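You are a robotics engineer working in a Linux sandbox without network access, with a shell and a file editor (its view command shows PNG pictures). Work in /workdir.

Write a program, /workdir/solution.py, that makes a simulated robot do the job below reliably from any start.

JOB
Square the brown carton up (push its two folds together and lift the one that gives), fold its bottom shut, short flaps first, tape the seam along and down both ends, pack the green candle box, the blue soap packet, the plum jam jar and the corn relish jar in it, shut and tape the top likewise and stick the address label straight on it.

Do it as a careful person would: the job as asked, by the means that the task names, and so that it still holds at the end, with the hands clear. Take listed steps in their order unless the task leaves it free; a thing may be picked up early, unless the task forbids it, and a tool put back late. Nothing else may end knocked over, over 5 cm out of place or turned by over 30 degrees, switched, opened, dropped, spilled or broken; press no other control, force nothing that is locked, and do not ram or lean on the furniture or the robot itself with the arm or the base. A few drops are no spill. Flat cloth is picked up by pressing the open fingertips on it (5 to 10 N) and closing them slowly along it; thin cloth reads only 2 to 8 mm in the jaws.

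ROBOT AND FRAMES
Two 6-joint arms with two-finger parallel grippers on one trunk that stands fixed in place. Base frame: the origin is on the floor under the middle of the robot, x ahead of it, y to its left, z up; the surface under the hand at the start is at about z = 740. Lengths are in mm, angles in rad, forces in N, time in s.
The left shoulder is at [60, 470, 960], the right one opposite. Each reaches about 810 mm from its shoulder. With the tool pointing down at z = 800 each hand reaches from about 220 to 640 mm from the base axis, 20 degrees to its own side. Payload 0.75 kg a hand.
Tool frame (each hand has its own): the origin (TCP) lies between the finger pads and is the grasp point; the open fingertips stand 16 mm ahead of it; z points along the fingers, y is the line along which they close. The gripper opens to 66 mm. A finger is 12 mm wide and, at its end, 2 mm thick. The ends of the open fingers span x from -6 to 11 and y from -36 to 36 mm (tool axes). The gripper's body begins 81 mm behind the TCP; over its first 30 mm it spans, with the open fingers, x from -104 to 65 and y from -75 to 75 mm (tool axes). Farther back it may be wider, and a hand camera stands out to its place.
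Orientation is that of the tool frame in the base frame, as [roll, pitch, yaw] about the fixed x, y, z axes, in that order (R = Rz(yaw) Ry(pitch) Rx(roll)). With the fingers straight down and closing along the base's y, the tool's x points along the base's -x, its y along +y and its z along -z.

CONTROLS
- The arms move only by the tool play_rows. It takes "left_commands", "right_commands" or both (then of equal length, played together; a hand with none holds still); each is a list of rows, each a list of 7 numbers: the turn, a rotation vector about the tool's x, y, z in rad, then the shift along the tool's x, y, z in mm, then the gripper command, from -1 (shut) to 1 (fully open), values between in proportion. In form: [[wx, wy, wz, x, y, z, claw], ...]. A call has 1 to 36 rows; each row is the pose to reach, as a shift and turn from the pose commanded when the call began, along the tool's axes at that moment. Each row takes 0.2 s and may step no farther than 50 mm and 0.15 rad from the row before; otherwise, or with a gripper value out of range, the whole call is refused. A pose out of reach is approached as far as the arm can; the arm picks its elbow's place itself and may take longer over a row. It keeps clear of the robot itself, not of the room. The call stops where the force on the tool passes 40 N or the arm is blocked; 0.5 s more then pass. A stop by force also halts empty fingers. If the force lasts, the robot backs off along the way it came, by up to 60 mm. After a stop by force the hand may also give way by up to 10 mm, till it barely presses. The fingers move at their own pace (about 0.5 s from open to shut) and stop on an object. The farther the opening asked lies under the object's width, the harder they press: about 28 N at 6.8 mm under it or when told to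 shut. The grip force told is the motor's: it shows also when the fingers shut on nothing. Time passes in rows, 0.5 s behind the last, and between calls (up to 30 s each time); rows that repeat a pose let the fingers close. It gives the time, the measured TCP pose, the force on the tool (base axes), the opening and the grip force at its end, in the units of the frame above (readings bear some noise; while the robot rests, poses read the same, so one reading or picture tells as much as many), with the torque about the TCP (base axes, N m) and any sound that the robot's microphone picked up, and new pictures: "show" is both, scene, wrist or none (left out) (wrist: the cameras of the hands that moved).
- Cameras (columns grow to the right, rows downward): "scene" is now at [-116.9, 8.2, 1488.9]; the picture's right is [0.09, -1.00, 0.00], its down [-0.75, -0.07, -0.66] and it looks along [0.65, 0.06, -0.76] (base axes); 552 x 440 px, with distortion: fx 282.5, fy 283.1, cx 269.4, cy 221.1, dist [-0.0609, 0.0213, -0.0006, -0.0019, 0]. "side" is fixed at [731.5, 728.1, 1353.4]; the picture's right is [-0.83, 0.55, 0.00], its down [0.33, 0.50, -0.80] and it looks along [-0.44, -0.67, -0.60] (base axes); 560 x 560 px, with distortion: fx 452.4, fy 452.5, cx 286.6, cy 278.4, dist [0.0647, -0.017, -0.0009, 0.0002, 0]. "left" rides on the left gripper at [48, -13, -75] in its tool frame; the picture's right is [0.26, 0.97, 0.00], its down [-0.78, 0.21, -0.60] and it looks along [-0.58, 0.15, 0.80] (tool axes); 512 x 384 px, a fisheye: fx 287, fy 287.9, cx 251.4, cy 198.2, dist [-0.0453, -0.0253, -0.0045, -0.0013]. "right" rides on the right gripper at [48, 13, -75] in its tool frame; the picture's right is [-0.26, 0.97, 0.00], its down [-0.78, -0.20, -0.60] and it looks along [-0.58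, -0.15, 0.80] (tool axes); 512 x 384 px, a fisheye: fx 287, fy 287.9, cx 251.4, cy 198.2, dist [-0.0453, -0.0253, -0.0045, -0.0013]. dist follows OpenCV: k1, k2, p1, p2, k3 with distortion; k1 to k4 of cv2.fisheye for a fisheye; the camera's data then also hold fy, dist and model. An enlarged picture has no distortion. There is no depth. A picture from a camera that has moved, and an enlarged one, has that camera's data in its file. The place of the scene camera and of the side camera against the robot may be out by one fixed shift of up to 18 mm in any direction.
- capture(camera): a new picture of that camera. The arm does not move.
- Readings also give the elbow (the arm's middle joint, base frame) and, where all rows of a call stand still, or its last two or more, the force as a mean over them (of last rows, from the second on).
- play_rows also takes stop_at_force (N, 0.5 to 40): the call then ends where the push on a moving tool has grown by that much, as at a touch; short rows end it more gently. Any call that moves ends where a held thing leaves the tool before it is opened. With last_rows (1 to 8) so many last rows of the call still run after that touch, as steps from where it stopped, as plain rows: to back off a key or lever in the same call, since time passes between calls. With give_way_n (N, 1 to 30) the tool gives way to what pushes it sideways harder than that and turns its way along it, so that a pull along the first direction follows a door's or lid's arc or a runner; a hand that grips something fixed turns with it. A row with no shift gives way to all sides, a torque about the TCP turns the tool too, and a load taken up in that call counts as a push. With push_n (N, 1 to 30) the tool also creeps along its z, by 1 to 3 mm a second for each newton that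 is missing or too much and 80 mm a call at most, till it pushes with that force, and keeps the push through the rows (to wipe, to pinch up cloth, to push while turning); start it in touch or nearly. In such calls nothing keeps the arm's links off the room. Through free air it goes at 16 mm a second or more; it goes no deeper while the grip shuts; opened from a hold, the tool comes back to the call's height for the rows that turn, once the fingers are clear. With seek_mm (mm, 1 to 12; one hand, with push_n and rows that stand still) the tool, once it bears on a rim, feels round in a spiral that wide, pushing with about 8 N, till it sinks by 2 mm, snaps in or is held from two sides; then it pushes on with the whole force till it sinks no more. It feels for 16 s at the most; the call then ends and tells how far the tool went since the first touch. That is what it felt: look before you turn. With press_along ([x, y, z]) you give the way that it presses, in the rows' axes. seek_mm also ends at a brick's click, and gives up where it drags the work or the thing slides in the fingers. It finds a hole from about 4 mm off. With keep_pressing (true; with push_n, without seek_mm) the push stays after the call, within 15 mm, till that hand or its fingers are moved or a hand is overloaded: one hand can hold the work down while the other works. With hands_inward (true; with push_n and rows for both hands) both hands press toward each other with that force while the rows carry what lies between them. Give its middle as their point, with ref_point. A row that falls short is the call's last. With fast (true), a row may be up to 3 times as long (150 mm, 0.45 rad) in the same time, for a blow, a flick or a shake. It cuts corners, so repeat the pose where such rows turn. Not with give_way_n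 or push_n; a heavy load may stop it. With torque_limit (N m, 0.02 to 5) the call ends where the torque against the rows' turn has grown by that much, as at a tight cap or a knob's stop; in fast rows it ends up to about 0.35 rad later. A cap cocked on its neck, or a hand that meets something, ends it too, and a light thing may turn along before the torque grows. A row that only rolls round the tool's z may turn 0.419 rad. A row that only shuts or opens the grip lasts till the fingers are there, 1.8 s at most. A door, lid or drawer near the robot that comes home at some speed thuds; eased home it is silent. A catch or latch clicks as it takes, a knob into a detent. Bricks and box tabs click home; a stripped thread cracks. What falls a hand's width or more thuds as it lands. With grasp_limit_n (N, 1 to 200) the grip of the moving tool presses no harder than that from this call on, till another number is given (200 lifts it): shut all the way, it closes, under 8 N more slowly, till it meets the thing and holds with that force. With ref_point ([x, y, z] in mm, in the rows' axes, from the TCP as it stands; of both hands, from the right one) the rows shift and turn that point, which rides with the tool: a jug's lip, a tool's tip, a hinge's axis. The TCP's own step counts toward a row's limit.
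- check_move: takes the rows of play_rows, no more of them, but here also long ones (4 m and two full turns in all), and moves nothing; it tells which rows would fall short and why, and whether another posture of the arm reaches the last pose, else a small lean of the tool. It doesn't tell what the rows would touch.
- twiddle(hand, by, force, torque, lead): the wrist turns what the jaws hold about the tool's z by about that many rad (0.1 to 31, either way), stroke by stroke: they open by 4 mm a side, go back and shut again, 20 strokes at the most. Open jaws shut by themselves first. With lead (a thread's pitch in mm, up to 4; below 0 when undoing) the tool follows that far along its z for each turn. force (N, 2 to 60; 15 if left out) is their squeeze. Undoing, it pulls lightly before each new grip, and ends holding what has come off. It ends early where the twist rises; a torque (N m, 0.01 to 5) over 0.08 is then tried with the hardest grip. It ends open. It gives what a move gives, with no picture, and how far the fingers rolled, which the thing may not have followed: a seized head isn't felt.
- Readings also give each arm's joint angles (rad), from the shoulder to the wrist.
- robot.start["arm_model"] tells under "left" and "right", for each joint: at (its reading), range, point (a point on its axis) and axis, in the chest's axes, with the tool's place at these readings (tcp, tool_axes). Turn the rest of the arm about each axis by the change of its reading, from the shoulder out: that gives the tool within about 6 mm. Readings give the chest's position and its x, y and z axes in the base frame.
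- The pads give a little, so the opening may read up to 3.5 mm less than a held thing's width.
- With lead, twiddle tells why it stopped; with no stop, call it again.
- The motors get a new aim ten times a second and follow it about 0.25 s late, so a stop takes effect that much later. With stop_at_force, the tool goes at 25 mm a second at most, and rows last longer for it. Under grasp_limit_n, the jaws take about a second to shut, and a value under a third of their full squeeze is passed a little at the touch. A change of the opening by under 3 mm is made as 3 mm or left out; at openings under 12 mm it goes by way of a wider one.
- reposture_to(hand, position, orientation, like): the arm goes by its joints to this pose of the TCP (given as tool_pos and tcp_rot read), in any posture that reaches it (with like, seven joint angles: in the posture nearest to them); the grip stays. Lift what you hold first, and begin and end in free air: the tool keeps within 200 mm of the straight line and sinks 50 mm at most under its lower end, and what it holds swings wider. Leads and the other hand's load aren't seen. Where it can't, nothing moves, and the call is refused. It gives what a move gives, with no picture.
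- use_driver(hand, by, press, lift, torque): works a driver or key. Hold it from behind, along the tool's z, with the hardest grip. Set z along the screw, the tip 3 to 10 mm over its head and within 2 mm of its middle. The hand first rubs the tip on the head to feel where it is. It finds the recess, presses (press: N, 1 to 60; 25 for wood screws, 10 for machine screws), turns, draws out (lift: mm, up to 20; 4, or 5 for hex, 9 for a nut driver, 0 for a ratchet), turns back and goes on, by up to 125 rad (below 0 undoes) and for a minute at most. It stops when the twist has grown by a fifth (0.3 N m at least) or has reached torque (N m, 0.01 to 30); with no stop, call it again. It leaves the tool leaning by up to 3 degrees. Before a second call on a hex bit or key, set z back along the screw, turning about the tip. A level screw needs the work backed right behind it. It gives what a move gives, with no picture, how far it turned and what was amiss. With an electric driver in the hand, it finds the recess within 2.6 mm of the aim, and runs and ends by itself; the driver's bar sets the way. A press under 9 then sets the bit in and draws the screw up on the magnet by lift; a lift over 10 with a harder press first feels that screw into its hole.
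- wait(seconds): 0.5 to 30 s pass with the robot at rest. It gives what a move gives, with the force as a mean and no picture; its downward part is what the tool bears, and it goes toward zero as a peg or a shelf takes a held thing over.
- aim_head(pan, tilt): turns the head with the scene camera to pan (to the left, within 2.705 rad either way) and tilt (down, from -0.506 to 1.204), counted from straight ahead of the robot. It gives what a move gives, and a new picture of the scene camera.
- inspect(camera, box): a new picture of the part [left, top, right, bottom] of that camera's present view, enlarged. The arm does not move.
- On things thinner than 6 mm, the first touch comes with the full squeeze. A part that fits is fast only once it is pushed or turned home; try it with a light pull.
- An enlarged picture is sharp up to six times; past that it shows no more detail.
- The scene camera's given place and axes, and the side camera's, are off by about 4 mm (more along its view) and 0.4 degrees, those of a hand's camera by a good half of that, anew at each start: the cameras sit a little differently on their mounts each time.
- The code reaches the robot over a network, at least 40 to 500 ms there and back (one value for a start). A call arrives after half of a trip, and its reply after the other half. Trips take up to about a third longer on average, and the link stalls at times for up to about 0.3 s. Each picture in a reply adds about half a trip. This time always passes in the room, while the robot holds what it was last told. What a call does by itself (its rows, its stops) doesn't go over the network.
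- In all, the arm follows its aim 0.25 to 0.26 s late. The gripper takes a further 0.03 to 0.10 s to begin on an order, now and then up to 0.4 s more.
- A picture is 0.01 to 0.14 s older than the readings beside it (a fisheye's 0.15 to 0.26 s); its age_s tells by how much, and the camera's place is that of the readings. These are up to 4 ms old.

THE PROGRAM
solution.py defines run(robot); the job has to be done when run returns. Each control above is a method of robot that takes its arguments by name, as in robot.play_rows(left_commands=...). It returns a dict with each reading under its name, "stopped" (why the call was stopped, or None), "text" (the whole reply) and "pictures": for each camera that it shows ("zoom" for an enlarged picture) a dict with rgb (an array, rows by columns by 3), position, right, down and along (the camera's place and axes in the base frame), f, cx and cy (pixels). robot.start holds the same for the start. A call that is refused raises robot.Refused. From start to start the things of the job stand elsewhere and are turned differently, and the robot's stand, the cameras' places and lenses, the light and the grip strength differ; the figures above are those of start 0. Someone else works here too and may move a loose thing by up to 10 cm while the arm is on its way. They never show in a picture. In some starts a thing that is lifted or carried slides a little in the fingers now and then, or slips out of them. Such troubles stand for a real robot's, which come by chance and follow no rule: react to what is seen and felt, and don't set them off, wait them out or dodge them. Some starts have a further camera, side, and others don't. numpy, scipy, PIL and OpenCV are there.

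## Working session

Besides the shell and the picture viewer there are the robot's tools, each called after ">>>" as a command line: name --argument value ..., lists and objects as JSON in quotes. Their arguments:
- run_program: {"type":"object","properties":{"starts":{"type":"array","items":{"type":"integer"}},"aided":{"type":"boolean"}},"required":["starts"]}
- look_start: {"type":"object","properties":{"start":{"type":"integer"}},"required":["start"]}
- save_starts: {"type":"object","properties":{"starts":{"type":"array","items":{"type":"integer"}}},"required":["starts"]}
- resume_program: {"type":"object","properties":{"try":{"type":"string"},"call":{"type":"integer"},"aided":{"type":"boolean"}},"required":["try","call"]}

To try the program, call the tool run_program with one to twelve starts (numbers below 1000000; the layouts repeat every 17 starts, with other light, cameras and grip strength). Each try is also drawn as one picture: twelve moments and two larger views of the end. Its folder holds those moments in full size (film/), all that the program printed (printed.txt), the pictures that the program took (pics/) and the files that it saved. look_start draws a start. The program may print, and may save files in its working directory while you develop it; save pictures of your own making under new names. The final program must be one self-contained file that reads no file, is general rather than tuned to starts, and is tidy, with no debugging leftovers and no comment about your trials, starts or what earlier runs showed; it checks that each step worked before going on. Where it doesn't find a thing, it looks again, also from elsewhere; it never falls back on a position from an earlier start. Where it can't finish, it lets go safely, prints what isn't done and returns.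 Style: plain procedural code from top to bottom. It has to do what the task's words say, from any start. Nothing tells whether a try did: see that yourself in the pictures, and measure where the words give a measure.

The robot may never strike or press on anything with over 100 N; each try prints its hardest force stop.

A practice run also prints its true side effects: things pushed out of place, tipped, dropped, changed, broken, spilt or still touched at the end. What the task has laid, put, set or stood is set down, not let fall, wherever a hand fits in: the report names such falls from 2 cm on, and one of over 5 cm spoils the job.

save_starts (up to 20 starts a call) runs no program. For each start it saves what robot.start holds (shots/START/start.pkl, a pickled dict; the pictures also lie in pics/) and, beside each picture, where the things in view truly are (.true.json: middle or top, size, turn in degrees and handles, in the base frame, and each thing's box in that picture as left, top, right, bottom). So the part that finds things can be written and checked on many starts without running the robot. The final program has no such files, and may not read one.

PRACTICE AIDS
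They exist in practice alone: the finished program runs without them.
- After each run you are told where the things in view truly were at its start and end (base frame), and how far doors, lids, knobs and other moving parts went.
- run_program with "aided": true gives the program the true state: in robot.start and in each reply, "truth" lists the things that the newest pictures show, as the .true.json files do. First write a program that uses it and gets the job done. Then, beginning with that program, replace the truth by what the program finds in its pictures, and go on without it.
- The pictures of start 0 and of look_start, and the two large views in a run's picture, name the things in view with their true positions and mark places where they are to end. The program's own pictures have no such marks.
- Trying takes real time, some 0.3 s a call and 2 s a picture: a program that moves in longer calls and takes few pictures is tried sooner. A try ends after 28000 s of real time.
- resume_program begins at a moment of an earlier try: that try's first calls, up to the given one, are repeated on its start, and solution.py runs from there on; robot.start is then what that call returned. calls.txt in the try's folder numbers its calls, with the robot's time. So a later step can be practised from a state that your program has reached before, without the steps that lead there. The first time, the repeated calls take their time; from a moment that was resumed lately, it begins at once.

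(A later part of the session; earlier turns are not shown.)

>>> run_program --starts '[176,177,178,179,180,182,183,184,185,186,187,188]'

```text
start 176: the program ran to its end; ended at 1157 s after 621 calls; force stops 0; side effects: none; picture: runs/132_start176/film.png
truly, at the start (base frame, mm): brown carton middle [306.0, -20.0, 742.0], turned -93.0 degrees; green candle box middle [287.0, 407.0, 760.0], turned 162.0 degrees; brown carton inside top [262.0, -18.0, 828.0], turned -93.0 degrees; blue soap packet middle [327.0, 176.0, 755.0], turned 84.0 degrees; plum jam jar middle [253.0, 296.0, 773.0], turned 9.0 degrees; corn relish jar middle [242.0, 206.0, 773.0], turned -81.0 degrees; address label middle [434.0, -411.0, 815.0], turned -126.0 degrees; brown carton front top flap middle [400.0, -24.0, 742.0], turned to 0.0 degrees (shut 90.0, open 0.0); brown carton left top flap middle [398.0, 11.0, 749.0], turned to 0.0 degrees (shut 90.0, open 0.0); brown carton left wall middle [308.0, 15.0, 749.0], turned to 2.0 degrees (shut 90.0, open 0.0); brown carton back top flap middle [392.0, -194.0, 752.0], turned to 0.0 degrees (shut 90.0, open 0.0); brown carton back wall middle [298.0, -189.0, 752.0], turned to 178.0 degrees (shut 90.0, open 0.0); brown carton front bottom flap middle [213.0, -15.0, 742.0], turned to 0.0 degrees (shut 90.0, open 0.0); brown carton left bottom flap middle [218.0, 20.0, 749.0], turned to 0.0 degrees (shut 90.0, open 0.0); red tape gun middle [498.0, 318.0, 769.0], turned -81.0 degrees; brown carton back bottom flap middle [204.0, -185.0, 752.0], turned to 0.0 degrees (shut 90.0, open 0.0)
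truly, at the end (base frame, mm): brown carton middle [335.0, 72.0, 792.0], turned 44.0 degrees; green candle box middle [465.0, -1.0, 767.0], turned 45.0 degrees; brown carton inside top [395.0, 10.0, 748.0], turned 44.0 degrees; blue soap packet middle [467.0, -2.0, 802.0], turned -136.0 degrees; plum jam jar middle [430.0, 78.0, 781.0], turned -96.0 degrees; corn relish jar middle [380.0, 27.0, 777.0], turned -66.0 degrees; address label middle [427.0, -20.0, 845.0], turned -45.0 degrees; label feeder middle [455.0, -426.0, 777.0], turned -126.0 degrees
truly, parts that move: brown carton front top flap turns from 90 (shut) to 0 (open) degrees: 0 at the start, -91.9 to 90.3 on the way, 90.1 at the end; brown carton left top flap turns from 90 (shut) to 0 (open) degrees: 0 at the start, 0 to 164 on the way, 92.8 at the end; brown carton left wall turns from 90 (shut) to 0 (open) degrees: 2 at the start, 2 to 135 on the way, 89.2 at the end; brown carton back top flap turns from 90 (shut) to 0 (open) degrees: 0 at the start, -78.2 to 90.3 on the way, 90.2 at the end; brown carton back wall turns from 90 (shut) to 0 (open) degrees: 178 at the start, 45 to 178 on the way, 90.8 at the end; brown carton front bottom flap turns from 90 (shut) to 0 (open) degrees: 0 at the start, -1.4 to 90.5 on the way, 90 at the end; brown carton left bottom flap turns from 90 (shut) to 0 (open) degrees: 0 at the start, 0 to 172 on the way, 89.7 at the end; brown carton back bottom flap turns from 90 (shut) to 0 (open) degrees: 0 at the start, -13.4 to 90.5 on the way, 90 at the end
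The carton is packed, taped and labelled.

start 177: the program ran to its end; ended at 1152 s after 582 calls; force stops 0; side effects: none; picture: runs/132_start177/film.png
truly, at the start (base frame, mm): brown carton middle [403.0, 64.0, 742.0], turned -90.0 degrees; green candle box middle [413.0, 453.0, 760.0], turned -109.0 degrees; brown carton inside top [358.0, 64.0, 828.0], turned -90.0 degrees; blue soap packet middle [441.0, 319.0, 755.0], turned -40.0 degrees; plum jam jar middle [288.0, 420.0, 773.0], turned -90.0 degrees; corn relish jar middle [305.0, 323.0, 773.0], turned -60.0 degrees; address label middle [471.0, -297.0, 815.0], turned -98.0 degrees; brown carton front bottom flap middle [309.0, 65.0, 742.0], turned to 0.0 degrees (shut 90.0, open 0.0); brown carton left bottom flap middle [313.0, 100.0, 749.0], turned to 0.0 degrees (shut 90.0, open 0.0); brown carton left wall middle [403.0, 99.0, 749.0], turned to 2.0 degrees (shut 90.0, open 0.0); brown carton back bottom flap middle [307.0, -105.0, 752.0], turned to 0.0 degrees (shut 90.0, open 0.0); brown carton back wall middle [401.0, -106.0, 752.0], turned to 178.0 degrees (shut 90.0, open 0.0); brown carton right bottom flap middle [311.0, -140.0, 745.0], turned to -0.0 degrees (shut 90.0, open 0.0); brown carton front top flap middle [496.0, 63.0, 742.0], turned to 0.0 degrees (shut 90.0, open 0.0); brown carton left top flap middle [493.0, 98.0, 749.0], turned to 0.0 degrees (shut 90.0, open 0.0); brown carton back top flap middle [495.0, -107.0, 752.0], turned to 0.0 degrees (shut 90.0, open 0.0)
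truly, at the end (base frame, mm): brown carton middle [321.0, 88.0, 792.0], turned 42.0 degrees; green candle box middle [443.0, 13.0, 767.0], turned 44.0 degrees; brown carton inside top [380.0, 23.0, 748.0], turned 42.0 degrees; blue soap packet middle [449.0, 5.0, 802.0], turned -138.0 degrees; plum jam jar middle [417.0, 85.0, 781.0], turned -138.0 degrees; corn relish jar middle [362.0, 39.0, 777.0], turned -17.0 degrees; address label middle [414.0, -7.0, 845.0], turned -47.0 degrees; label feeder middle [497.0, -300.0, 777.0], turned -98.0 degrees; red tape gun middle [583.0, 429.0, 769.0], turned -94.0 degrees
truly, parts that move: brown carton front bottom flap turns from 90 (shut) to 0 (open) degrees: 0 at the start, -0.9 to 90.6 on the way, 90 at the end; brown carton left bottom flap turns from 90 (shut) to 0 (open) degrees: 0 at the start, 0 to 172 on the way, 89.7 at the end; brown carton left wall turns from 90 (shut) to 0 (open) degrees: 2 at the start, 2 to 135 on the way, 89.9 at the end; brown carton back bottom flap turns from 90 (shut) to 0 (open) degrees: 0 at the start, -17.5 to 90.5 on the way, 90 at the end; brown carton back wall turns from 90 (shut) to 0 (open) degrees: 178 at the start, 45 to 178 on the way, 90.1 at the end; brown carton right bottom flap turns from 90 (shut) to 0 (open) degrees: -0 at the start, -0 to 172 on the way, 89.7 at the end; brown carton front top flap turns from 90 (shut) to 0 (open) degrees: 0 at the start, -85.9 to 90.3 on the way, 90.1 at the end; brown carton left top flap turns from 90 (shut) to 0 (open) degrees: 0 at the start, 0 to 162.8 on the way, 93.4 at the end
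The carton is packed, taped and labelled.

start 178: the program ran to its end; ended at 1318 s after 608 calls; force stops 0; side effects: none; picture: runs/132_start178/film.png
truly, at the start (base frame, mm): brown carton middle [447.0, -31.0, 742.0], turned -68.0 degrees; green candle box middle [499.0, 329.0, 760.0], turned -92.0 degrees; brown carton inside top [405.0, -47.0, 828.0], turned -68.0 degrees; blue soap packet middle [513.0, 203.0, 755.0], turned 61.0 degrees; plum jam jar middle [382.0, 314.0, 773.0], turned -113.0 degrees; corn relish jar middle [398.0, 206.0, 773.0], turned -77.0 degrees; address label middle [656.0, -368.0, 815.0], turned -80.0 degrees; brown carton left bottom flap middle [350.0, -31.0, 749.0], turned to 0.0 degrees (shut 90.0, open 0.0); brown carton front bottom flap middle [359.0, -65.0, 742.0], turned to 0.0 degrees (shut 90.0, open 0.0); brown carton left wall middle [434.0, 2.0, 749.0], turned to 2.0 degrees (shut 90.0, open 0.0); brown carton back bottom flap middle [422.0, -223.0, 752.0], turned to 0.0 degrees (shut 90.0, open 0.0); brown carton right bottom flap middle [439.0, -254.0, 745.0], turned to -0.0 degrees (shut 90.0, open 0.0); brown carton left top flap middle [517.0, 35.0, 749.0], turned to 0.0 degrees (shut 90.0, open 0.0); brown carton back wall middle [509.0, -188.0, 752.0], turned to 178.0 degrees (shut 90.0, open 0.0); brown carton front top flap middle [534.0, 4.0, 742.0], turned to 0.0 degrees (shut 90.0, open 0.0); brown carton right wall middle [522.0, -221.0, 745.0], turned to 2.0 degrees (shut 90.0, open 0.0)
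truly, at the end (base frame, mm): brown carton middle [345.0, 71.0, 792.0], turned 42.0 degrees; green candle box middle [468.0, -1.0, 767.0], turned -137.0 degrees; brown carton inside top [403.0, 7.0, 748.0], turned 42.0 degrees; blue soap packet middle [474.0, -9.0, 802.0], turned -135.0 degrees; plum jam jar middle [439.0, 67.0, 781.0], turned -131.0 degrees; corn relish jar middle [387.0, 20.0, 777.0], turned -64.0 degrees; address label middle [430.0, -23.0, 845.0], turned -47.0 degrees
truly, parts that move: brown carton left bottom flap turns from 90 (shut) to 0 (open) degrees: 0 at the start, 0 to 169.8 on the way, 90 at the end; brown carton front bottom flap turns from 90 (shut) to 0 (open) degrees: 0 at the start, -2.1 to 90.4 on the way, 90 at the end; brown carton left wall turns from 90 (shut) to 0 (open) degrees: 2 at the start, 2 to 135 on the way, 87.8 at the end; brown carton back bottom flap turns from 90 (shut) to 0 (open) degrees: 0 at the start, -11.9 to 90.2 on the way, 90 at the end; brown carton right bottom flap turns from 90 (shut) to 0 (open) degrees: -0 at the start, -0 to 172 on the way, 89.7 at the end; brown carton left top flap turns from 90 (shut) to 0 (open) degrees: 0 at the start, 0 to 163.4 on the way, 93.8 at the end; brown carton back wall turns from 90 (shut) to 0 (open) degrees: 178 at the start, 45 to 178 on the way, 92.2 at the end; brown carton front top flap turns from 90 (shut) to 0 (open) degrees: 0 at the start, -83.8 to 90.4 on the way, 90.1 at the end
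The carton is packed, taped and labelled.

start 179: the program ran to its end; ended at 1130 s after 640 calls; force stops 0; side effects: none; picture: runs/132_start179/film.png
truly, at the start (base frame, mm): green candle box middle [473.0, 333.0, 760.0], turned -102.0 degrees; brown carton inside top [424.0, -68.0, 828.0], turned -109.0 degrees; blue soap packet middle [472.0, 110.0, 755.0], turned -12.0 degrees; plum jam jar middle [369.0, 322.0, 773.0], turned -14.0 degrees; corn relish jar middle [360.0, 135.0, 773.0], turned 38.0 degrees; address label middle [574.0, -412.0, 815.0], turned -79.0 degrees; brown carton back bottom flap middle [322.0, -213.0, 752.0], turned to 0.0 degrees (shut 90.0, open 0.0); brown carton front bottom flap middle [377.0, -52.0, 742.0], turned to 0.0 degrees (shut 90.0, open 0.0); brown carton left bottom flap middle [392.0, -20.0, 749.0], turned to 0.0 degrees (shut 90.0, open 0.0); brown carton back wall middle [411.0, -243.0, 752.0], turned to 178.0 degrees (shut 90.0, open 0.0); brown carton right bottom flap middle [315.0, -247.0, 745.0], turned to -0.0 degrees (shut 90.0, open 0.0); brown carton left wall middle [477.0, -49.0, 749.0], turned to 2.0 degrees (shut 90.0, open 0.0); brown carton right wall middle [400.0, -276.0, 745.0], turned to 2.0 degrees (shut 90.0, open 0.0); brown carton back top flap middle [500.0, -273.0, 752.0], turned to 0.0 degrees (shut 90.0, open 0.0); brown carton front top flap middle [555.0, -112.0, 742.0], turned to 0.0 degrees (shut 90.0, open 0.0); brown carton left top flap middle [562.0, -78.0, 749.0], turned to 0.0 degrees (shut 90.0, open 0.0)
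truly, at the end (base frame, mm): brown carton middle [314.0, 80.0, 792.0], turned 48.0 degrees; green candle box middle [439.0, 11.0, 767.0], turned -130.0 degrees; brown carton inside top [379.0, 22.0, 748.0], turned 48.0 degrees; blue soap packet middle [447.0, 12.0, 802.0], turned -131.0 degrees; plum jam jar middle [403.0, 85.0, 781.0], turned 4.0 degrees; corn relish jar middle [354.0, 34.0, 777.0], turned -96.0 degrees; address label middle [408.0, -6.0, 845.0], turned -43.0 degrees; label feeder middle [599.0, -407.0, 777.0], turned -79.0 degrees
truly, parts that move: brown carton back bottom flap turns from 90 (shut) to 0 (open) degrees: 0 at the start, -12.5 to 90.3 on the way, 90 at the end; brown carton front bottom flap turns from 90 (shut) to 0 (open) degrees: 0 at the start, -0.6 to 90.4 on the way, 90 at the end; brown carton left bottom flap turns from 90 (shut) to 0 (open) degrees: 0 at the start, 0 to 170.8 on the way, 89.7 at the end; brown carton back wall turns from 90 (shut) to 0 (open) degrees: 178 at the start, 45 to 178 on the way, 88.9 at the end; brown carton right bottom flap turns from 90 (shut) to 0 (open) degrees: -0 at the start, -0 to 172 on the way, 89.7 at the end; brown carton left wall turns from 90 (shut) to 0 (open) degrees: 2 at the start, 2 to 135 on the way, 91.1 at the end; brown carton right wall turns from 90 (shut) to 0 (open) degrees: 2 at the start, 2 to 135 on the way, 91.1 at the end; brown carton back top flap turns from 90 (shut) to 0 (open) degrees: 0 at the start, -75.9 to 90.3 on the way, 90.3 at the end
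The carton is packed, taped and labelled.

start 180: the program ran to its end; ended at 1105 s after 635 calls; force stops 0; side effects: none; picture: runs/132_start180/film.png
truly, at the start (base frame, mm): green candle box middle [422.0, 253.0, 760.0], turned -20.0 degrees; brown carton inside top [413.0, -55.0, 828.0], turned -93.0 degrees; blue soap packet middle [459.0, 398.0, 755.0], turned 127.0 degrees; plum jam jar middle [347.0, 357.0, 773.0], turned 126.0 degrees; corn relish jar middle [340.0, 148.0, 773.0], turned -83.0 degrees; address label middle [463.0, -422.0, 815.0], turned -121.0 degrees; brown carton back bottom flap middle [356.0, -222.0, 752.0], turned to 0.0 degrees (shut 90.0, open 0.0); brown carton front bottom flap middle [364.0, -53.0, 742.0], turned to 0.0 degrees (shut 90.0, open 0.0); brown carton left bottom flap middle [369.0, -18.0, 749.0], turned to 0.0 degrees (shut 90.0, open 0.0); brown carton right bottom flap middle [359.0, -258.0, 745.0], turned to -0.0 degrees (shut 90.0, open 0.0); brown carton back wall middle [450.0, -226.0, 752.0], turned to 178.0 degrees (shut 90.0, open 0.0); brown carton left wall middle [459.0, -22.0, 749.0], turned to 2.0 degrees (shut 90.0, open 0.0); brown carton right wall middle [449.0, -262.0, 745.0], turned to 2.0 degrees (shut 90.0, open 0.0); brown carton back top flap middle [544.0, -230.0, 752.0], turned to 0.0 degrees (shut 90.0, open 0.0); brown carton front top flap middle [551.0, -61.0, 742.0], turned to 0.0 degrees (shut 90.0, open 0.0); brown carton left top flap middle [549.0, -25.0, 749.0], turned to 0.0 degrees (shut 90.0, open 0.0)
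truly, at the end (base frame, mm): brown carton middle [337.0, 73.0, 792.0], turned 50.0 degrees; green candle box middle [467.0, 11.0, 767.0], turned -129.0 degrees; brown carton inside top [403.0, 17.0, 748.0], turned 50.0 degrees; blue soap packet middle [478.0, 12.0, 802.0], turned 52.0 degrees; plum jam jar middle [435.0, 79.0, 781.0], turned 83.0 degrees; corn relish jar middle [386.0, 26.0, 777.0], turned -110.0 degrees; address label middle [441.0, -6.0, 845.0], turned -39.0 degrees; label feeder middle [485.0, -435.0, 777.0], turned -121.0 degrees
truly, parts that move: brown carton back bottom flap turns from 90 (shut) to 0 (open) degrees: 0 at the start, -12.5 to 90.3 on the way, 90 at the end; brown carton front bottom flap turns from 90 (shut) to 0 (open) degrees: 0 at the start, -0.9 to 90.4 on the way, 90 at the end; brown carton left bottom flap turns from 90 (shut) to 0 (open) degrees: 0 at the start, 0 to 172 on the way, 89.7 at the end; brown carton right bottom flap turns from 90 (shut) to 0 (open) degrees: -0 at the start, -0 to 172 on the way, 89.7 at the end; brown carton back wall turns from 90 (shut) to 0 (open) degrees: 178 at the start, 45 to 178 on the way, 91.2 at the end; brown carton left wall turns from 90 (shut) to 0 (open) degrees: 2 at the start, 2 to 135 on the way, 88.8 at the end; brown carton right wall turns from 90 (shut) to 0 (open) degrees: 2 at the start, 2 to 135 on the way, 88.8 at the end; brown carton back top flap turns from 90 (shut) to 0 (open) degrees: 0 at the start, -76.5 to 90.3 on the way, 90.2 at the end
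pack: stopped in row 5 (left hand): the held thing left the tool; the commanded pose is now the measured one
The carton is packed, taped and labelled.

start 182: the program ran to its end; ended at 1091 s after 539 calls; force stops 0; side effects: none; picture: runs/132_start182/film.png
truly, at the start (base frame, mm): brown carton middle [393.0, 115.0, 742.0], turned -89.0 degrees; green candle box middle [403.0, 466.0, 760.0], turned 85.0 degrees; brown carton inside top [349.0, 114.0, 828.0], turned -89.0 degrees; blue soap packet middle [370.0, 341.0, 755.0], turned 16.0 degrees; plum jam jar middle [307.0, 489.0, 773.0], turned -89.0 degrees; corn relish jar middle [279.0, 276.0, 773.0], turned -155.0 degrees; address label middle [428.0, -322.0, 815.0], turned -59.0 degrees; brown carton back wall middle [397.0, -55.0, 752.0], turned to 178.0 degrees (shut 90.0, open 0.0); brown carton back bottom flap middle [303.0, -57.0, 752.0], turned to 0.0 degrees (shut 90.0, open 0.0); brown carton back top flap middle [490.0, -53.0, 752.0], turned to 0.0 degrees (shut 90.0, open 0.0); brown carton front bottom flap middle [299.0, 113.0, 742.0], turned to 0.0 degrees (shut 90.0, open 0.0); brown carton right top flap middle [487.0, -88.0, 745.0], turned to -0.0 degrees (shut 90.0, open 0.0); brown carton left wall middle [393.0, 150.0, 749.0], turned to 2.0 degrees (shut 90.0, open 0.0); brown carton left bottom flap middle [303.0, 148.0, 749.0], turned to 0.0 degrees (shut 90.0, open 0.0); brown carton front top flap middle [487.0, 117.0, 742.0], turned to 0.0 degrees (shut 90.0, open 0.0); brown carton left top flap middle [483.0, 152.0, 749.0], turned to 0.0 degrees (shut 90.0, open 0.0)
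truly, at the end (base frame, mm): brown carton middle [321.0, 80.0, 792.0], turned 42.0 degrees; green candle box middle [446.0, 4.0, 767.0], turned -136.0 degrees; brown carton inside top [379.0, 16.0, 748.0], turned 42.0 degrees; blue soap packet middle [446.0, 2.0, 802.0], turned 46.0 degrees; plum jam jar middle [412.0, 79.0, 781.0], turned -134.0 degrees; corn relish jar middle [362.0, 32.0, 777.0], turned -105.0 degrees; address label middle [410.0, -16.0, 845.0], turned -49.0 degrees; label feeder middle [450.0, -308.0, 777.0], turned -59.0 degrees; red tape gun middle [545.0, 408.0, 769.0], turned -88.0 degrees
truly, parts that move: brown carton back wall turns from 90 (shut) to 0 (open) degrees: 178 at the start, 45 to 178 on the way, 89.6 at the end; brown carton back bottom flap turns from 90 (shut) to 0 (open) degrees: 0 at the start, -12.9 to 90.4 on the way, 90 at the end; brown carton back top flap turns from 90 (shut) to 0 (open) degrees: 0 at the start, -78.3 to 90.3 on the way, 90.2 at the end; brown carton front bottom flap turns from 90 (shut) to 0 (open) degrees: 0 at the start, -0.7 to 90.5 on the way, 90 at the end; brown carton right top flap turns from 90 (shut) to 0 (open) degrees: -0 at the start, -0.6 to 103.7 on the way, 90 at the end; brown carton left wall turns from 90 (shut) to 0 (open) degrees: 2 at the start, 2 to 135 on the way, 90.4 at the end; brown carton left bottom flap turns from 90 (shut) to 0 (open) degrees: 0 at the start, 0 to 172 on the way, 89.7 at the end; brown carton front top flap turns from 90 (shut) to 0 (open) degrees: 0 at the start, -84.8 to 90.3 on the way, 90.1 at the end
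The carton is packed, taped and labelled.

start 183: the program ran to its end; ended at 1062 s after 597 calls; force stops 0; side effects: none; picture: runs/132_start183/film.png
truly, at the start (base frame, mm): green candle box middle [461.0, 463.0, 760.0], turned -77.0 degrees; brown carton inside top [425.0, 98.0, 828.0], turned -109.0 degrees; blue soap packet middle [373.0, 302.0, 755.0], turned 78.0 degrees; plum jam jar middle [478.0, 327.0, 773.0], turned 92.0 degrees; corn relish jar middle [337.0, 486.0, 773.0], turned 129.0 degrees; address label middle [430.0, -314.0, 815.0], turned -68.0 degrees; brown carton back bottom flap middle [324.0, -47.0, 752.0], turned to 0.0 degrees (shut 90.0, open 0.0); brown carton back wall middle [413.0, -77.0, 752.0], turned to 178.0 degrees (shut 90.0, open 0.0); brown carton right bottom flap middle [316.0, -82.0, 745.0], turned to -0.0 degrees (shut 90.0, open 0.0); brown carton right wall middle [401.0, -111.0, 745.0], turned to 2.0 degrees (shut 90.0, open 0.0); brown carton front bottom flap middle [379.0, 114.0, 742.0], turned to 0.0 degrees (shut 90.0, open 0.0); brown carton left bottom flap middle [394.0, 146.0, 749.0], turned to 0.0 degrees (shut 90.0, open 0.0); brown carton back top flap middle [502.0, -108.0, 752.0], turned to 0.0 degrees (shut 90.0, open 0.0); brown carton left wall middle [479.0, 117.0, 749.0], turned to 2.0 degrees (shut 90.0, open 0.0); brown carton front top flap middle [556.0, 53.0, 742.0], turned to 0.0 degrees (shut 90.0, open 0.0); brown carton left top flap middle [564.0, 87.0, 749.0], turned to 0.0 degrees (shut 90.0, open 0.0)
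truly, at the end (base frame, mm): brown carton middle [339.0, 82.0, 792.0], turned 44.0 degrees; green candle box middle [464.0, 7.0, 767.0], turned 45.0 degrees; brown carton inside top [400.0, 20.0, 748.0], turned 44.0 degrees; blue soap packet middle [470.0, 4.0, 802.0], turned -131.0 degrees; plum jam jar middle [430.0, 78.0, 781.0], turned 77.0 degrees; corn relish jar middle [384.0, 34.0, 777.0], turned 114.0 degrees; address label middle [431.0, -11.0, 845.0], turned -44.0 degrees; label feeder middle [454.0, -304.0, 777.0], turned -68.0 degrees
truly, parts that move: brown carton back bottom flap turns from 90 (shut) to 0 (open) degrees: 0 at the start, -13 to 90.5 on the way, 90 at the end; brown carton back wall turns from 90 (shut) to 0 (open) degrees: 178 at the start, 45 to 178 on the way, 88.9 at the end; brown carton right bottom flap turns from 90 (shut) to 0 (open) degrees: -0 at the start, -0 to 172 on the way, 89.7 at the end; brown carton right wall turns from 90 (shut) to 0 (open) degrees: 2 at the start, 2 to 135 on the way, 91.1 at the end; brown carton front bottom flap turns from 90 (shut) to 0 (open) degrees: 0 at the start, -1.5 to 90.6 on the way, 90 at the end; brown carton left bottom flap turns from 90 (shut) to 0 (open) degrees: 0 at the start, 0 to 172 on the way, 90.2 at the end; brown carton back top flap turns from 90 (shut) to 0 (open) degrees: 0 at the start, -79.6 to 90.3 on the way, 90.3 at the end; brown carton left wall turns from 90 (shut) to 0 (open) degrees: 2 at the start, 2 to 135 on the way, 91.1 at the end
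The carton is packed, taped and labelled.

start 184: the program ran to its end; ended at 1399 s after 661 calls; force stops 3, the hardest at 48 N; side effects: none; picture: runs/132_start184/film.png
truly, at the start (base frame, mm): brown carton middle [348.0, -29.0, 742.0], turned -78.0 degrees; green candle box middle [390.0, 375.0, 760.0], turned 84.0 degrees; brown carton inside top [305.0, -39.0, 828.0], turned -78.0 degrees; blue soap packet middle [288.0, 239.0, 755.0], turned 179.0 degrees; plum jam jar middle [315.0, 392.0, 773.0], turned -75.0 degrees; corn relish jar middle [335.0, 171.0, 773.0], turned -80.0 degrees; address label middle [536.0, -420.0, 815.0], turned -112.0 degrees; brown carton back wall middle [385.0, -195.0, 752.0], turned to 178.0 degrees (shut 90.0, open 0.0); brown carton back bottom flap middle [293.0, -216.0, 752.0], turned to 0.0 degrees (shut 90.0, open 0.0); brown carton left wall middle [341.0, 5.0, 749.0], turned to 2.0 degrees (shut 90.0, open 0.0); brown carton front bottom flap middle [257.0, -50.0, 742.0], turned to 0.0 degrees (shut 90.0, open 0.0); brown carton left bottom flap middle [253.0, -15.0, 749.0], turned to 0.0 degrees (shut 90.0, open 0.0); brown carton right wall middle [393.0, -230.0, 745.0], turned to 2.0 degrees (shut 90.0, open 0.0); brown carton back top flap middle [476.0, -175.0, 752.0], turned to 0.0 degrees (shut 90.0, open 0.0); brown carton right bottom flap middle [305.0, -249.0, 745.0], turned to -0.0 degrees (shut 90.0, open 0.0); brown carton front top flap middle [440.0, -9.0, 742.0], turned to 0.0 degrees (shut 90.0, open 0.0)
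truly, at the end (base frame, mm): brown carton middle [336.0, 67.0, 792.0], turned 40.0 degrees; green candle box middle [459.0, -13.0, 767.0], turned 41.0 degrees; brown carton inside top [392.0, 1.0, 748.0], turned 40.0 degrees; blue soap packet middle [462.0, -16.0, 802.0], turned 39.0 degrees; plum jam jar middle [434.0, 60.0, 781.0], turned -94.0 degrees; corn relish jar middle [380.0, 19.0, 777.0], turned -160.0 degrees; address label middle [427.0, -30.0, 845.0], turned -50.0 degrees; label feeder middle [561.0, -430.0, 777.0], turned -112.0 degrees
truly, parts that move: brown carton back wall turns from 90 (shut) to 0 (open) degrees: 178 at the start, 45 to 178 on the way, 91.3 at the end; brown carton back bottom flap turns from 90 (shut) to 0 (open) degrees: 0 at the start, -12.7 to 90.3 on the way, 90 at the end; brown carton left wall turns from 90 (shut) to 0 (open) degrees: 2 at the start, 2 to 135 on the way, 88.7 at the end; brown carton front bottom flap turns from 90 (shut) to 0 (open) degrees: 0 at the start, -1.9 to 90.6 on the way, 90 at the end; brown carton left bottom flap turns from 90 (shut) to 0 (open) degrees: 0 at the start, 0 to 168.7 on the way, 89.7 at the end; brown carton right wall turns from 90 (shut) to 0 (open) degrees: 2 at the start, 2 to 135 on the way, 88.7 at the end; brown carton back top flap turns from 90 (shut) to 0 (open) degrees: 0 at the start, -83.7 to 90.6 on the way, 90.2 at the end; brown carton right bottom flap turns from 90 (shut) to 0 (open) degrees: -0 at the start, -0 to 172 on the way, 89.7 at the end
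stopped in row 5 (left hand): the force on the tool passed its limit at 48 N (the readings are from after the stop); the commanded pose is now the measured one
stopped in row 5 (left hand): the force on the tool passed its limit at 46 N (the readings are from after the stop); the commanded pose is now the measured one
stopped in row 5 (left hand): the force on the tool passed its limit at 48 N (the readings are from after the stop); the commanded pose is now the measured one
The carton is packed, taped and labelled.

start 185: the program ran to its end; ended at 1174 s after 616 calls; force stops 0; side effects: none; picture: runs/132_start185/film.png
truly, at the start (base frame, mm): brown carton middle [345.0, 48.0, 742.0], turned -75.0 degrees; green candle box middle [300.0, 455.0, 760.0], turned -8.0 degrees; brown carton inside top [302.0, 36.0, 828.0], turned -75.0 degrees; blue soap packet middle [450.0, 298.0, 755.0], turned -113.0 degrees; plum jam jar middle [313.0, 335.0, 773.0], turned -75.0 degrees; corn relish jar middle [274.0, 252.0, 773.0], turned -113.0 degrees; address label middle [401.0, -343.0, 815.0], turned -126.0 degrees; brown carton back wall middle [389.0, -116.0, 752.0], turned to 178.0 degrees (shut 90.0, open 0.0); brown carton back bottom flap middle [299.0, -141.0, 752.0], turned to 0.0 degrees (shut 90.0, open 0.0); brown carton left wall middle [336.0, 81.0, 749.0], turned to 2.0 degrees (shut 90.0, open 0.0); brown carton front bottom flap middle [254.0, 23.0, 742.0], turned to 0.0 degrees (shut 90.0, open 0.0); brown carton left bottom flap middle [249.0, 58.0, 749.0], turned to 0.0 degrees (shut 90.0, open 0.0); brown carton back top flap middle [480.0, -92.0, 752.0], turned to 0.0 degrees (shut 90.0, open 0.0); brown carton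 front top flap middle [435.0, 72.0, 742.0], turned to 0.0 degrees (shut 90.0, open 0.0); brown carton right bottom flap middle [312.0, -174.0, 745.0], turned to -0.0 degrees (shut 90.0, open 0.0); brown carton left top flap middle [422.0, 105.0, 749.0], turned to 0.0 degrees (shut 90.0, open 0.0)
truly, at the end (base frame, mm): brown carton middle [308.0, 82.0, 792.0], turned 42.0 degrees; green candle box middle [429.0, 6.0, 767.0], turned -137.0 degrees; brown carton inside top [367.0, 18.0, 748.0], turned 42.0 degrees; blue soap packet middle [434.0, -5.0, 802.0], turned 42.0 degrees; plum jam jar middle [405.0, 79.0, 781.0], turned -94.0 degrees; corn relish jar middle [354.0, 30.0, 777.0], turned -127.0 degrees; address label middle [399.0, -12.0, 845.0], turned -47.0 degrees; label feeder middle [421.0, -358.0, 777.0], turned -126.0 degrees
truly, parts that move: brown carton back wall turns from 90 (shut) to 0 (open) degrees: 178 at the start, 45 to 178 on the way, 91.9 at the end; brown carton back bottom flap turns from 90 (shut) to 0 (open) degrees: 0 at the start, -12.4 to 90.4 on the way, 90 at the end; brown carton left wall turns from 90 (shut) to 0 (open) degrees: 2 at the start, 2 to 135 on the way, 88.1 at the end; brown carton front bottom flap turns from 90 (shut) to 0 (open) degrees: 0 at the start, -1.6 to 90.5 on the way, 90 at the end; brown carton left bottom flap turns from 90 (shut) to 0 (open) degrees: 0 at the start, 0 to 172 on the way, 92.5 at the end; brown carton back top flap turns from 90 (shut) to 0 (open) degrees: 0 at the start, -82.9 to 90.3 on the way, 90.2 at the end; brown carton front top flap turns from 90 (shut) to 0 (open) degrees: 0 at the start, -82.4 to 90.3 on the way, 90.1 at the end; brown carton right bottom flap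 turns from 90 (shut) to 0 (open) degrees: -0 at the start, -0 to 172 on the way, 89.7 at the end
The carton is packed, taped and labelled.

start 186: the program ran to its end; ended at 1221 s after 598 calls; force stops 0; side effects: none; picture: runs/132_start186/film.png
truly, at the start (base frame, mm): brown carton middle [359.0, 124.0, 742.0], turned -88.0 degrees; green candle box middle [450.0, 439.0, 760.0], turned -88.0 degrees; brown carton inside top [315.0, 122.0, 828.0], turned -88.0 degrees; blue soap packet middle [396.0, 326.0, 755.0], turned 16.0 degrees; plum jam jar middle [299.0, 486.0, 773.0], turned -104.0 degrees; corn relish jar middle [288.0, 373.0, 773.0], turned 111.0 degrees; address label middle [448.0, -246.0, 815.0], turned -77.0 degrees; brown carton back bottom flap middle [272.0, -49.0, 752.0], turned to 0.0 degrees (shut 90.0, open 0.0); brown carton front bottom flap middle [266.0, 121.0, 742.0], turned to 0.0 degrees (shut 90.0, open 0.0); brown carton back wall middle [365.0, -46.0, 752.0], turned to 178.0 degrees (shut 90.0, open 0.0); brown carton left bottom flap middle [268.0, 156.0, 749.0], turned to 0.0 degrees (shut 90.0, open 0.0); brown carton left wall middle [358.0, 159.0, 749.0], turned to 2.0 degrees (shut 90.0, open 0.0); brown carton back top flap middle [459.0, -42.0, 752.0], turned to 0.0 degrees (shut 90.0, open 0.0); brown carton front top flap middle [453.0, 127.0, 742.0], turned to 0.0 degrees (shut 90.0, open 0.0); brown carton left top flap middle [448.0, 162.0, 749.0], turned to 0.0 degrees (shut 90.0, open 0.0); red tape gun middle [585.0, 490.0, 769.0], turned -95.0 degrees
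truly, at the end (base frame, mm): brown carton middle [308.0, 82.0, 792.0], turned 44.0 degrees; green candle box middle [432.0, -1.0, 767.0], turned 44.0 degrees; brown carton inside top [368.0, 19.0, 748.0], turned 44.0 degrees; blue soap packet middle [416.0, -12.0, 801.0], turned 42.0 degrees; plum jam jar middle [399.0, 82.0, 781.0], turned -150.0 degrees; corn relish jar middle [349.0, 34.0, 777.0], turned 124.0 degrees; address label middle [398.0, -9.0, 845.0], turned -44.0 degrees; red tape gun middle [589.0, 497.0, 769.0], turned -94.0 degrees; label feeder middle [475.0, -261.0, 777.0], turned -74.0 degrees
truly, parts that move: brown carton back bottom flap turns from 90 (shut) to 0 (open) degrees: 0 at the start, -13.6 to 90.9 on the way, 90 at the end; brown carton front bottom flap turns from 90 (shut) to 0 (open) degrees: 0 at the start, -0.8 to 91.1 on the way, 90 at the end; brown carton back wall turns from 90 (shut) to 0 (open) degrees: 178 at the start, 45 to 178 on the way, 90.3 at the end; brown carton left bottom flap turns from 90 (shut) to 0 (open) degrees: 0 at the start, 0 to 172 on the way, 99.4 at the end; brown carton left wall turns from 90 (shut) to 0 (open) degrees: 2 at the start, 2 to 135 on the way, 89.7 at the end; brown carton back top flap turns from 90 (shut) to 0 (open) degrees: 0 at the start, -81 to 90.3 on the way, 90.2 at the end; brown carton front top flap turns from 90 (shut) to 0 (open) degrees: 0 at the start, -85.4 to 90.3 on the way, 90.1 at the end; brown carton left top flap turns from 90 (shut) to 0 (open) degrees: 0 at the start, 0 to 160 on the way, 91.2 at the end
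The carton is packed, taped and labelled.

start 187: the program ran to its end; ended at 1212 s after 595 calls; force stops 0; side effects: none; picture: runs/132_start187/film.png
truly, at the start (base frame, mm): brown carton middle [330.0, 102.0, 742.0], turned -85.0 degrees; green candle box middle [404.0, 404.0, 760.0], turned -83.0 degrees; brown carton inside top [286.0, 98.0, 828.0], turned -85.0 degrees; blue soap packet middle [418.0, 279.0, 755.0], turned 7.0 degrees; plum jam jar middle [293.0, 464.0, 773.0], turned -162.0 degrees; corn relish jar middle [319.0, 370.0, 773.0], turned -106.0 degrees; address label middle [419.0, -360.0, 815.0], turned -74.0 degrees; brown carton back wall middle [345.0, -67.0, 752.0], turned to 178.0 degrees (shut 90.0, open 0.0); brown carton back top flap middle [439.0, -58.0, 752.0], turned to 0.0 degrees (shut 90.0, open 0.0); brown carton back bottom flap middle [252.0, -75.0, 752.0], turned to 0.0 degrees (shut 90.0, open 0.0); brown carton right top flap middle [438.0, -94.0, 745.0], turned to -0.0 degrees (shut 90.0, open 0.0); brown carton left wall middle [327.0, 137.0, 749.0], turned to 2.0 degrees (shut 90.0, open 0.0); brown carton front top flap middle [423.0, 111.0, 742.0], turned to 0.0 degrees (shut 90.0, open 0.0); brown carton left top flap middle [416.0, 146.0, 749.0], turned to 0.0 degrees (shut 90.0, open 0.0); brown carton front bottom flap middle [237.0, 94.0, 742.0], turned to 0.0 degrees (shut 90.0, open 0.0); brown carton left bottom flap middle [237.0, 129.0, 749.0], turned to 0.0 degrees (shut 90.0, open 0.0)
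truly, at the end (base frame, mm): brown carton middle [307.0, 78.0, 792.0], turned 46.0 degrees; green candle box middle [433.0, 9.0, 767.0], turned 44.0 degrees; brown carton inside top [369.0, 18.0, 748.0], turned 46.0 degrees; blue soap packet middle [437.0, 5.0, 802.0], turned 47.0 degrees; plum jam jar middle [399.0, 78.0, 781.0], turned -177.0 degrees; corn relish jar middle [351.0, 31.0, 777.0], turned -121.0 degrees; address label middle [400.0, -15.0, 845.0], turned -44.0 degrees; label feeder middle [444.0, -353.0, 777.0], turned -74.0 degrees
truly, parts that move: brown carton back wall turns from 90 (shut) to 0 (open) degrees: 178 at the start, 45 to 178 on the way, 88.8 at the end; brown carton back top flap turns from 90 (shut) to 0 (open) degrees: 0 at the start, -81.2 to 90.3 on the way, 90.2 at the end; brown carton back bottom flap turns from 90 (shut) to 0 (open) degrees: 0 at the start, -12.9 to 90.4 on the way, 90 at the end; brown carton right top flap turns from 90 (shut) to 0 (open) degrees: -0 at the start, -0.4 to 103.2 on the way, 89.9 at the end; brown carton left wall turns from 90 (shut) to 0 (open) degrees: 2 at the start, 2 to 135 on the way, 91.2 at the end; brown carton front top flap turns from 90 (shut) to 0 (open) degrees: 0 at the start, -83.1 to 90.3 on the way, 90.1 at the end; brown carton left top flap turns from 90 (shut) to 0 (open) degrees: 0 at the start, 0 to 161.1 on the way, 93.2 at the end; brown carton front bottom flap turns from 90 (shut) to 0 (open) degrees: 0 at the start, -1.4 to 90.5 on the way, 90 at the end
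The carton is packed, taped and labelled.

start 188: the program ran to its end; ended at 1096 s after 559 calls; force stops 0; side effects: none; picture: runs/132_start188/film.png
truly, at the start (base frame, mm): brown carton middle [415.0, 105.0, 742.0], turned -90.0 degrees; green candle box middle [333.0, 484.0, 760.0], turned -99.0 degrees; brown carton inside top [370.0, 105.0, 828.0], turned -90.0 degrees; blue soap packet middle [410.0, 298.0, 755.0], turned -4.0 degrees; plum jam jar middle [335.0, 375.0, 773.0], turned 77.0 degrees; corn relish jar middle [324.0, 295.0, 773.0], turned -175.0 degrees; address label middle [495.0, -300.0, 815.0], turned -90.0 degrees; brown carton back bottom flap middle [321.0, -65.0, 752.0], turned to 0.0 degrees (shut 90.0, open 0.0); brown carton back wall middle [415.0, -65.0, 752.0], turned to 178.0 degrees (shut 90.0, open 0.0); brown carton front bottom flap middle [321.0, 105.0, 742.0], turned to 0.0 degrees (shut 90.0, open 0.0); brown carton left bottom flap middle [325.0, 140.0, 749.0], turned to 0.0 degrees (shut 90.0, open 0.0); brown carton left wall middle [415.0, 140.0, 749.0], turned to 2.0 degrees (shut 90.0, open 0.0); brown carton back top flap middle [509.0, -65.0, 752.0], turned to 0.0 degrees (shut 90.0, open 0.0); red tape gun middle [550.0, 406.0, 769.0], turned -82.0 degrees; brown carton front top flap middle [509.0, 105.0, 742.0], turned to 0.0 degrees (shut 90.0, open 0.0); brown carton left top flap middle [505.0, 140.0, 749.0], turned to 0.0 degrees (shut 90.0, open 0.0)
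truly, at the end (base frame, mm): brown carton middle [310.0, 84.0, 792.0], turned 40.0 degrees; green candle box middle [428.0, 1.0, 767.0], turned 43.0 degrees; brown carton inside top [367.0, 18.0, 748.0], turned 40.0 degrees; blue soap packet middle [429.0, -5.0, 802.0], turned 39.0 degrees; plum jam jar middle [406.0, 78.0, 781.0], turned -122.0 degrees; corn relish jar middle [351.0, 36.0, 777.0], turned -164.0 degrees; address label middle [397.0, -11.0, 845.0], turned -50.0 degrees; red tape gun middle [557.0, 402.0, 769.0], turned -81.0 degrees
truly, parts that move: brown carton back bottom flap turns from 90 (shut) to 0 (open) degrees: 0 at the start, -14.4 to 90.4 on the way, 90 at the end; brown carton back wall turns from 90 (shut) to 0 (open) degrees: 178 at the start, 45 to 178 on the way, 92.3 at the end; brown carton front bottom flap turns from 90 (shut) to 0 (open) degrees: 0 at the start, -0.7 to 90.4 on the way, 90 at the end; brown carton left bottom flap turns from 90 (shut) to 0 (open) degrees: 0 at the start, 0 to 172 on the way, 90.3 at the end; brown carton left wall turns from 90 (shut) to 0 (open) degrees: 2 at the start, 2 to 135 on the way, 87.7 at the end; brown carton back top flap turns from 90 (shut) to 0 (open) degrees: 0 at the start, -81.5 to 90.3 on the way, 90.2 at the end; brown carton front top flap turns from 90 (shut) to 0 (open) degrees: 0 at the start, -85.2 to 90.3 on the way, 90.1 at the end; brown carton left top flap turns from 90 (shut) to 0 (open) degrees: 0 at the start, 0 to 160.2 on the way, 92.6 at the end
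The carton is packed, taped and labelled.
```

```bash
cd /workdir && ls runs/132_start176/film && python3 - <<'E'
from PIL import Image
im=Image.open('runs/132_start176/film.png'); print(im.size)
import glob
for f in sorted(glob.glob('runs/132_start176/film/*'))[-3:]:
    try: print(f, Image.open(f).size)
    except Exception as e: pass
E
ls tmp/*.py | wc -l
```

```text
00_0s.png
01_38s.png
02_81s.png
03_122s.png
04_178s.png
05_255s.png
06_403s.png
07_557s.png
08_733s.png
09_866s.png
10_1014s.png
11_1157s.png
(1280, 1000)
runs/132_start176/film/09_866s.png (640, 400)
runs/132_start176/film/10_1014s.png (640, 400)
runs/132_start176/film/11_1157s.png (640, 400)
92
```

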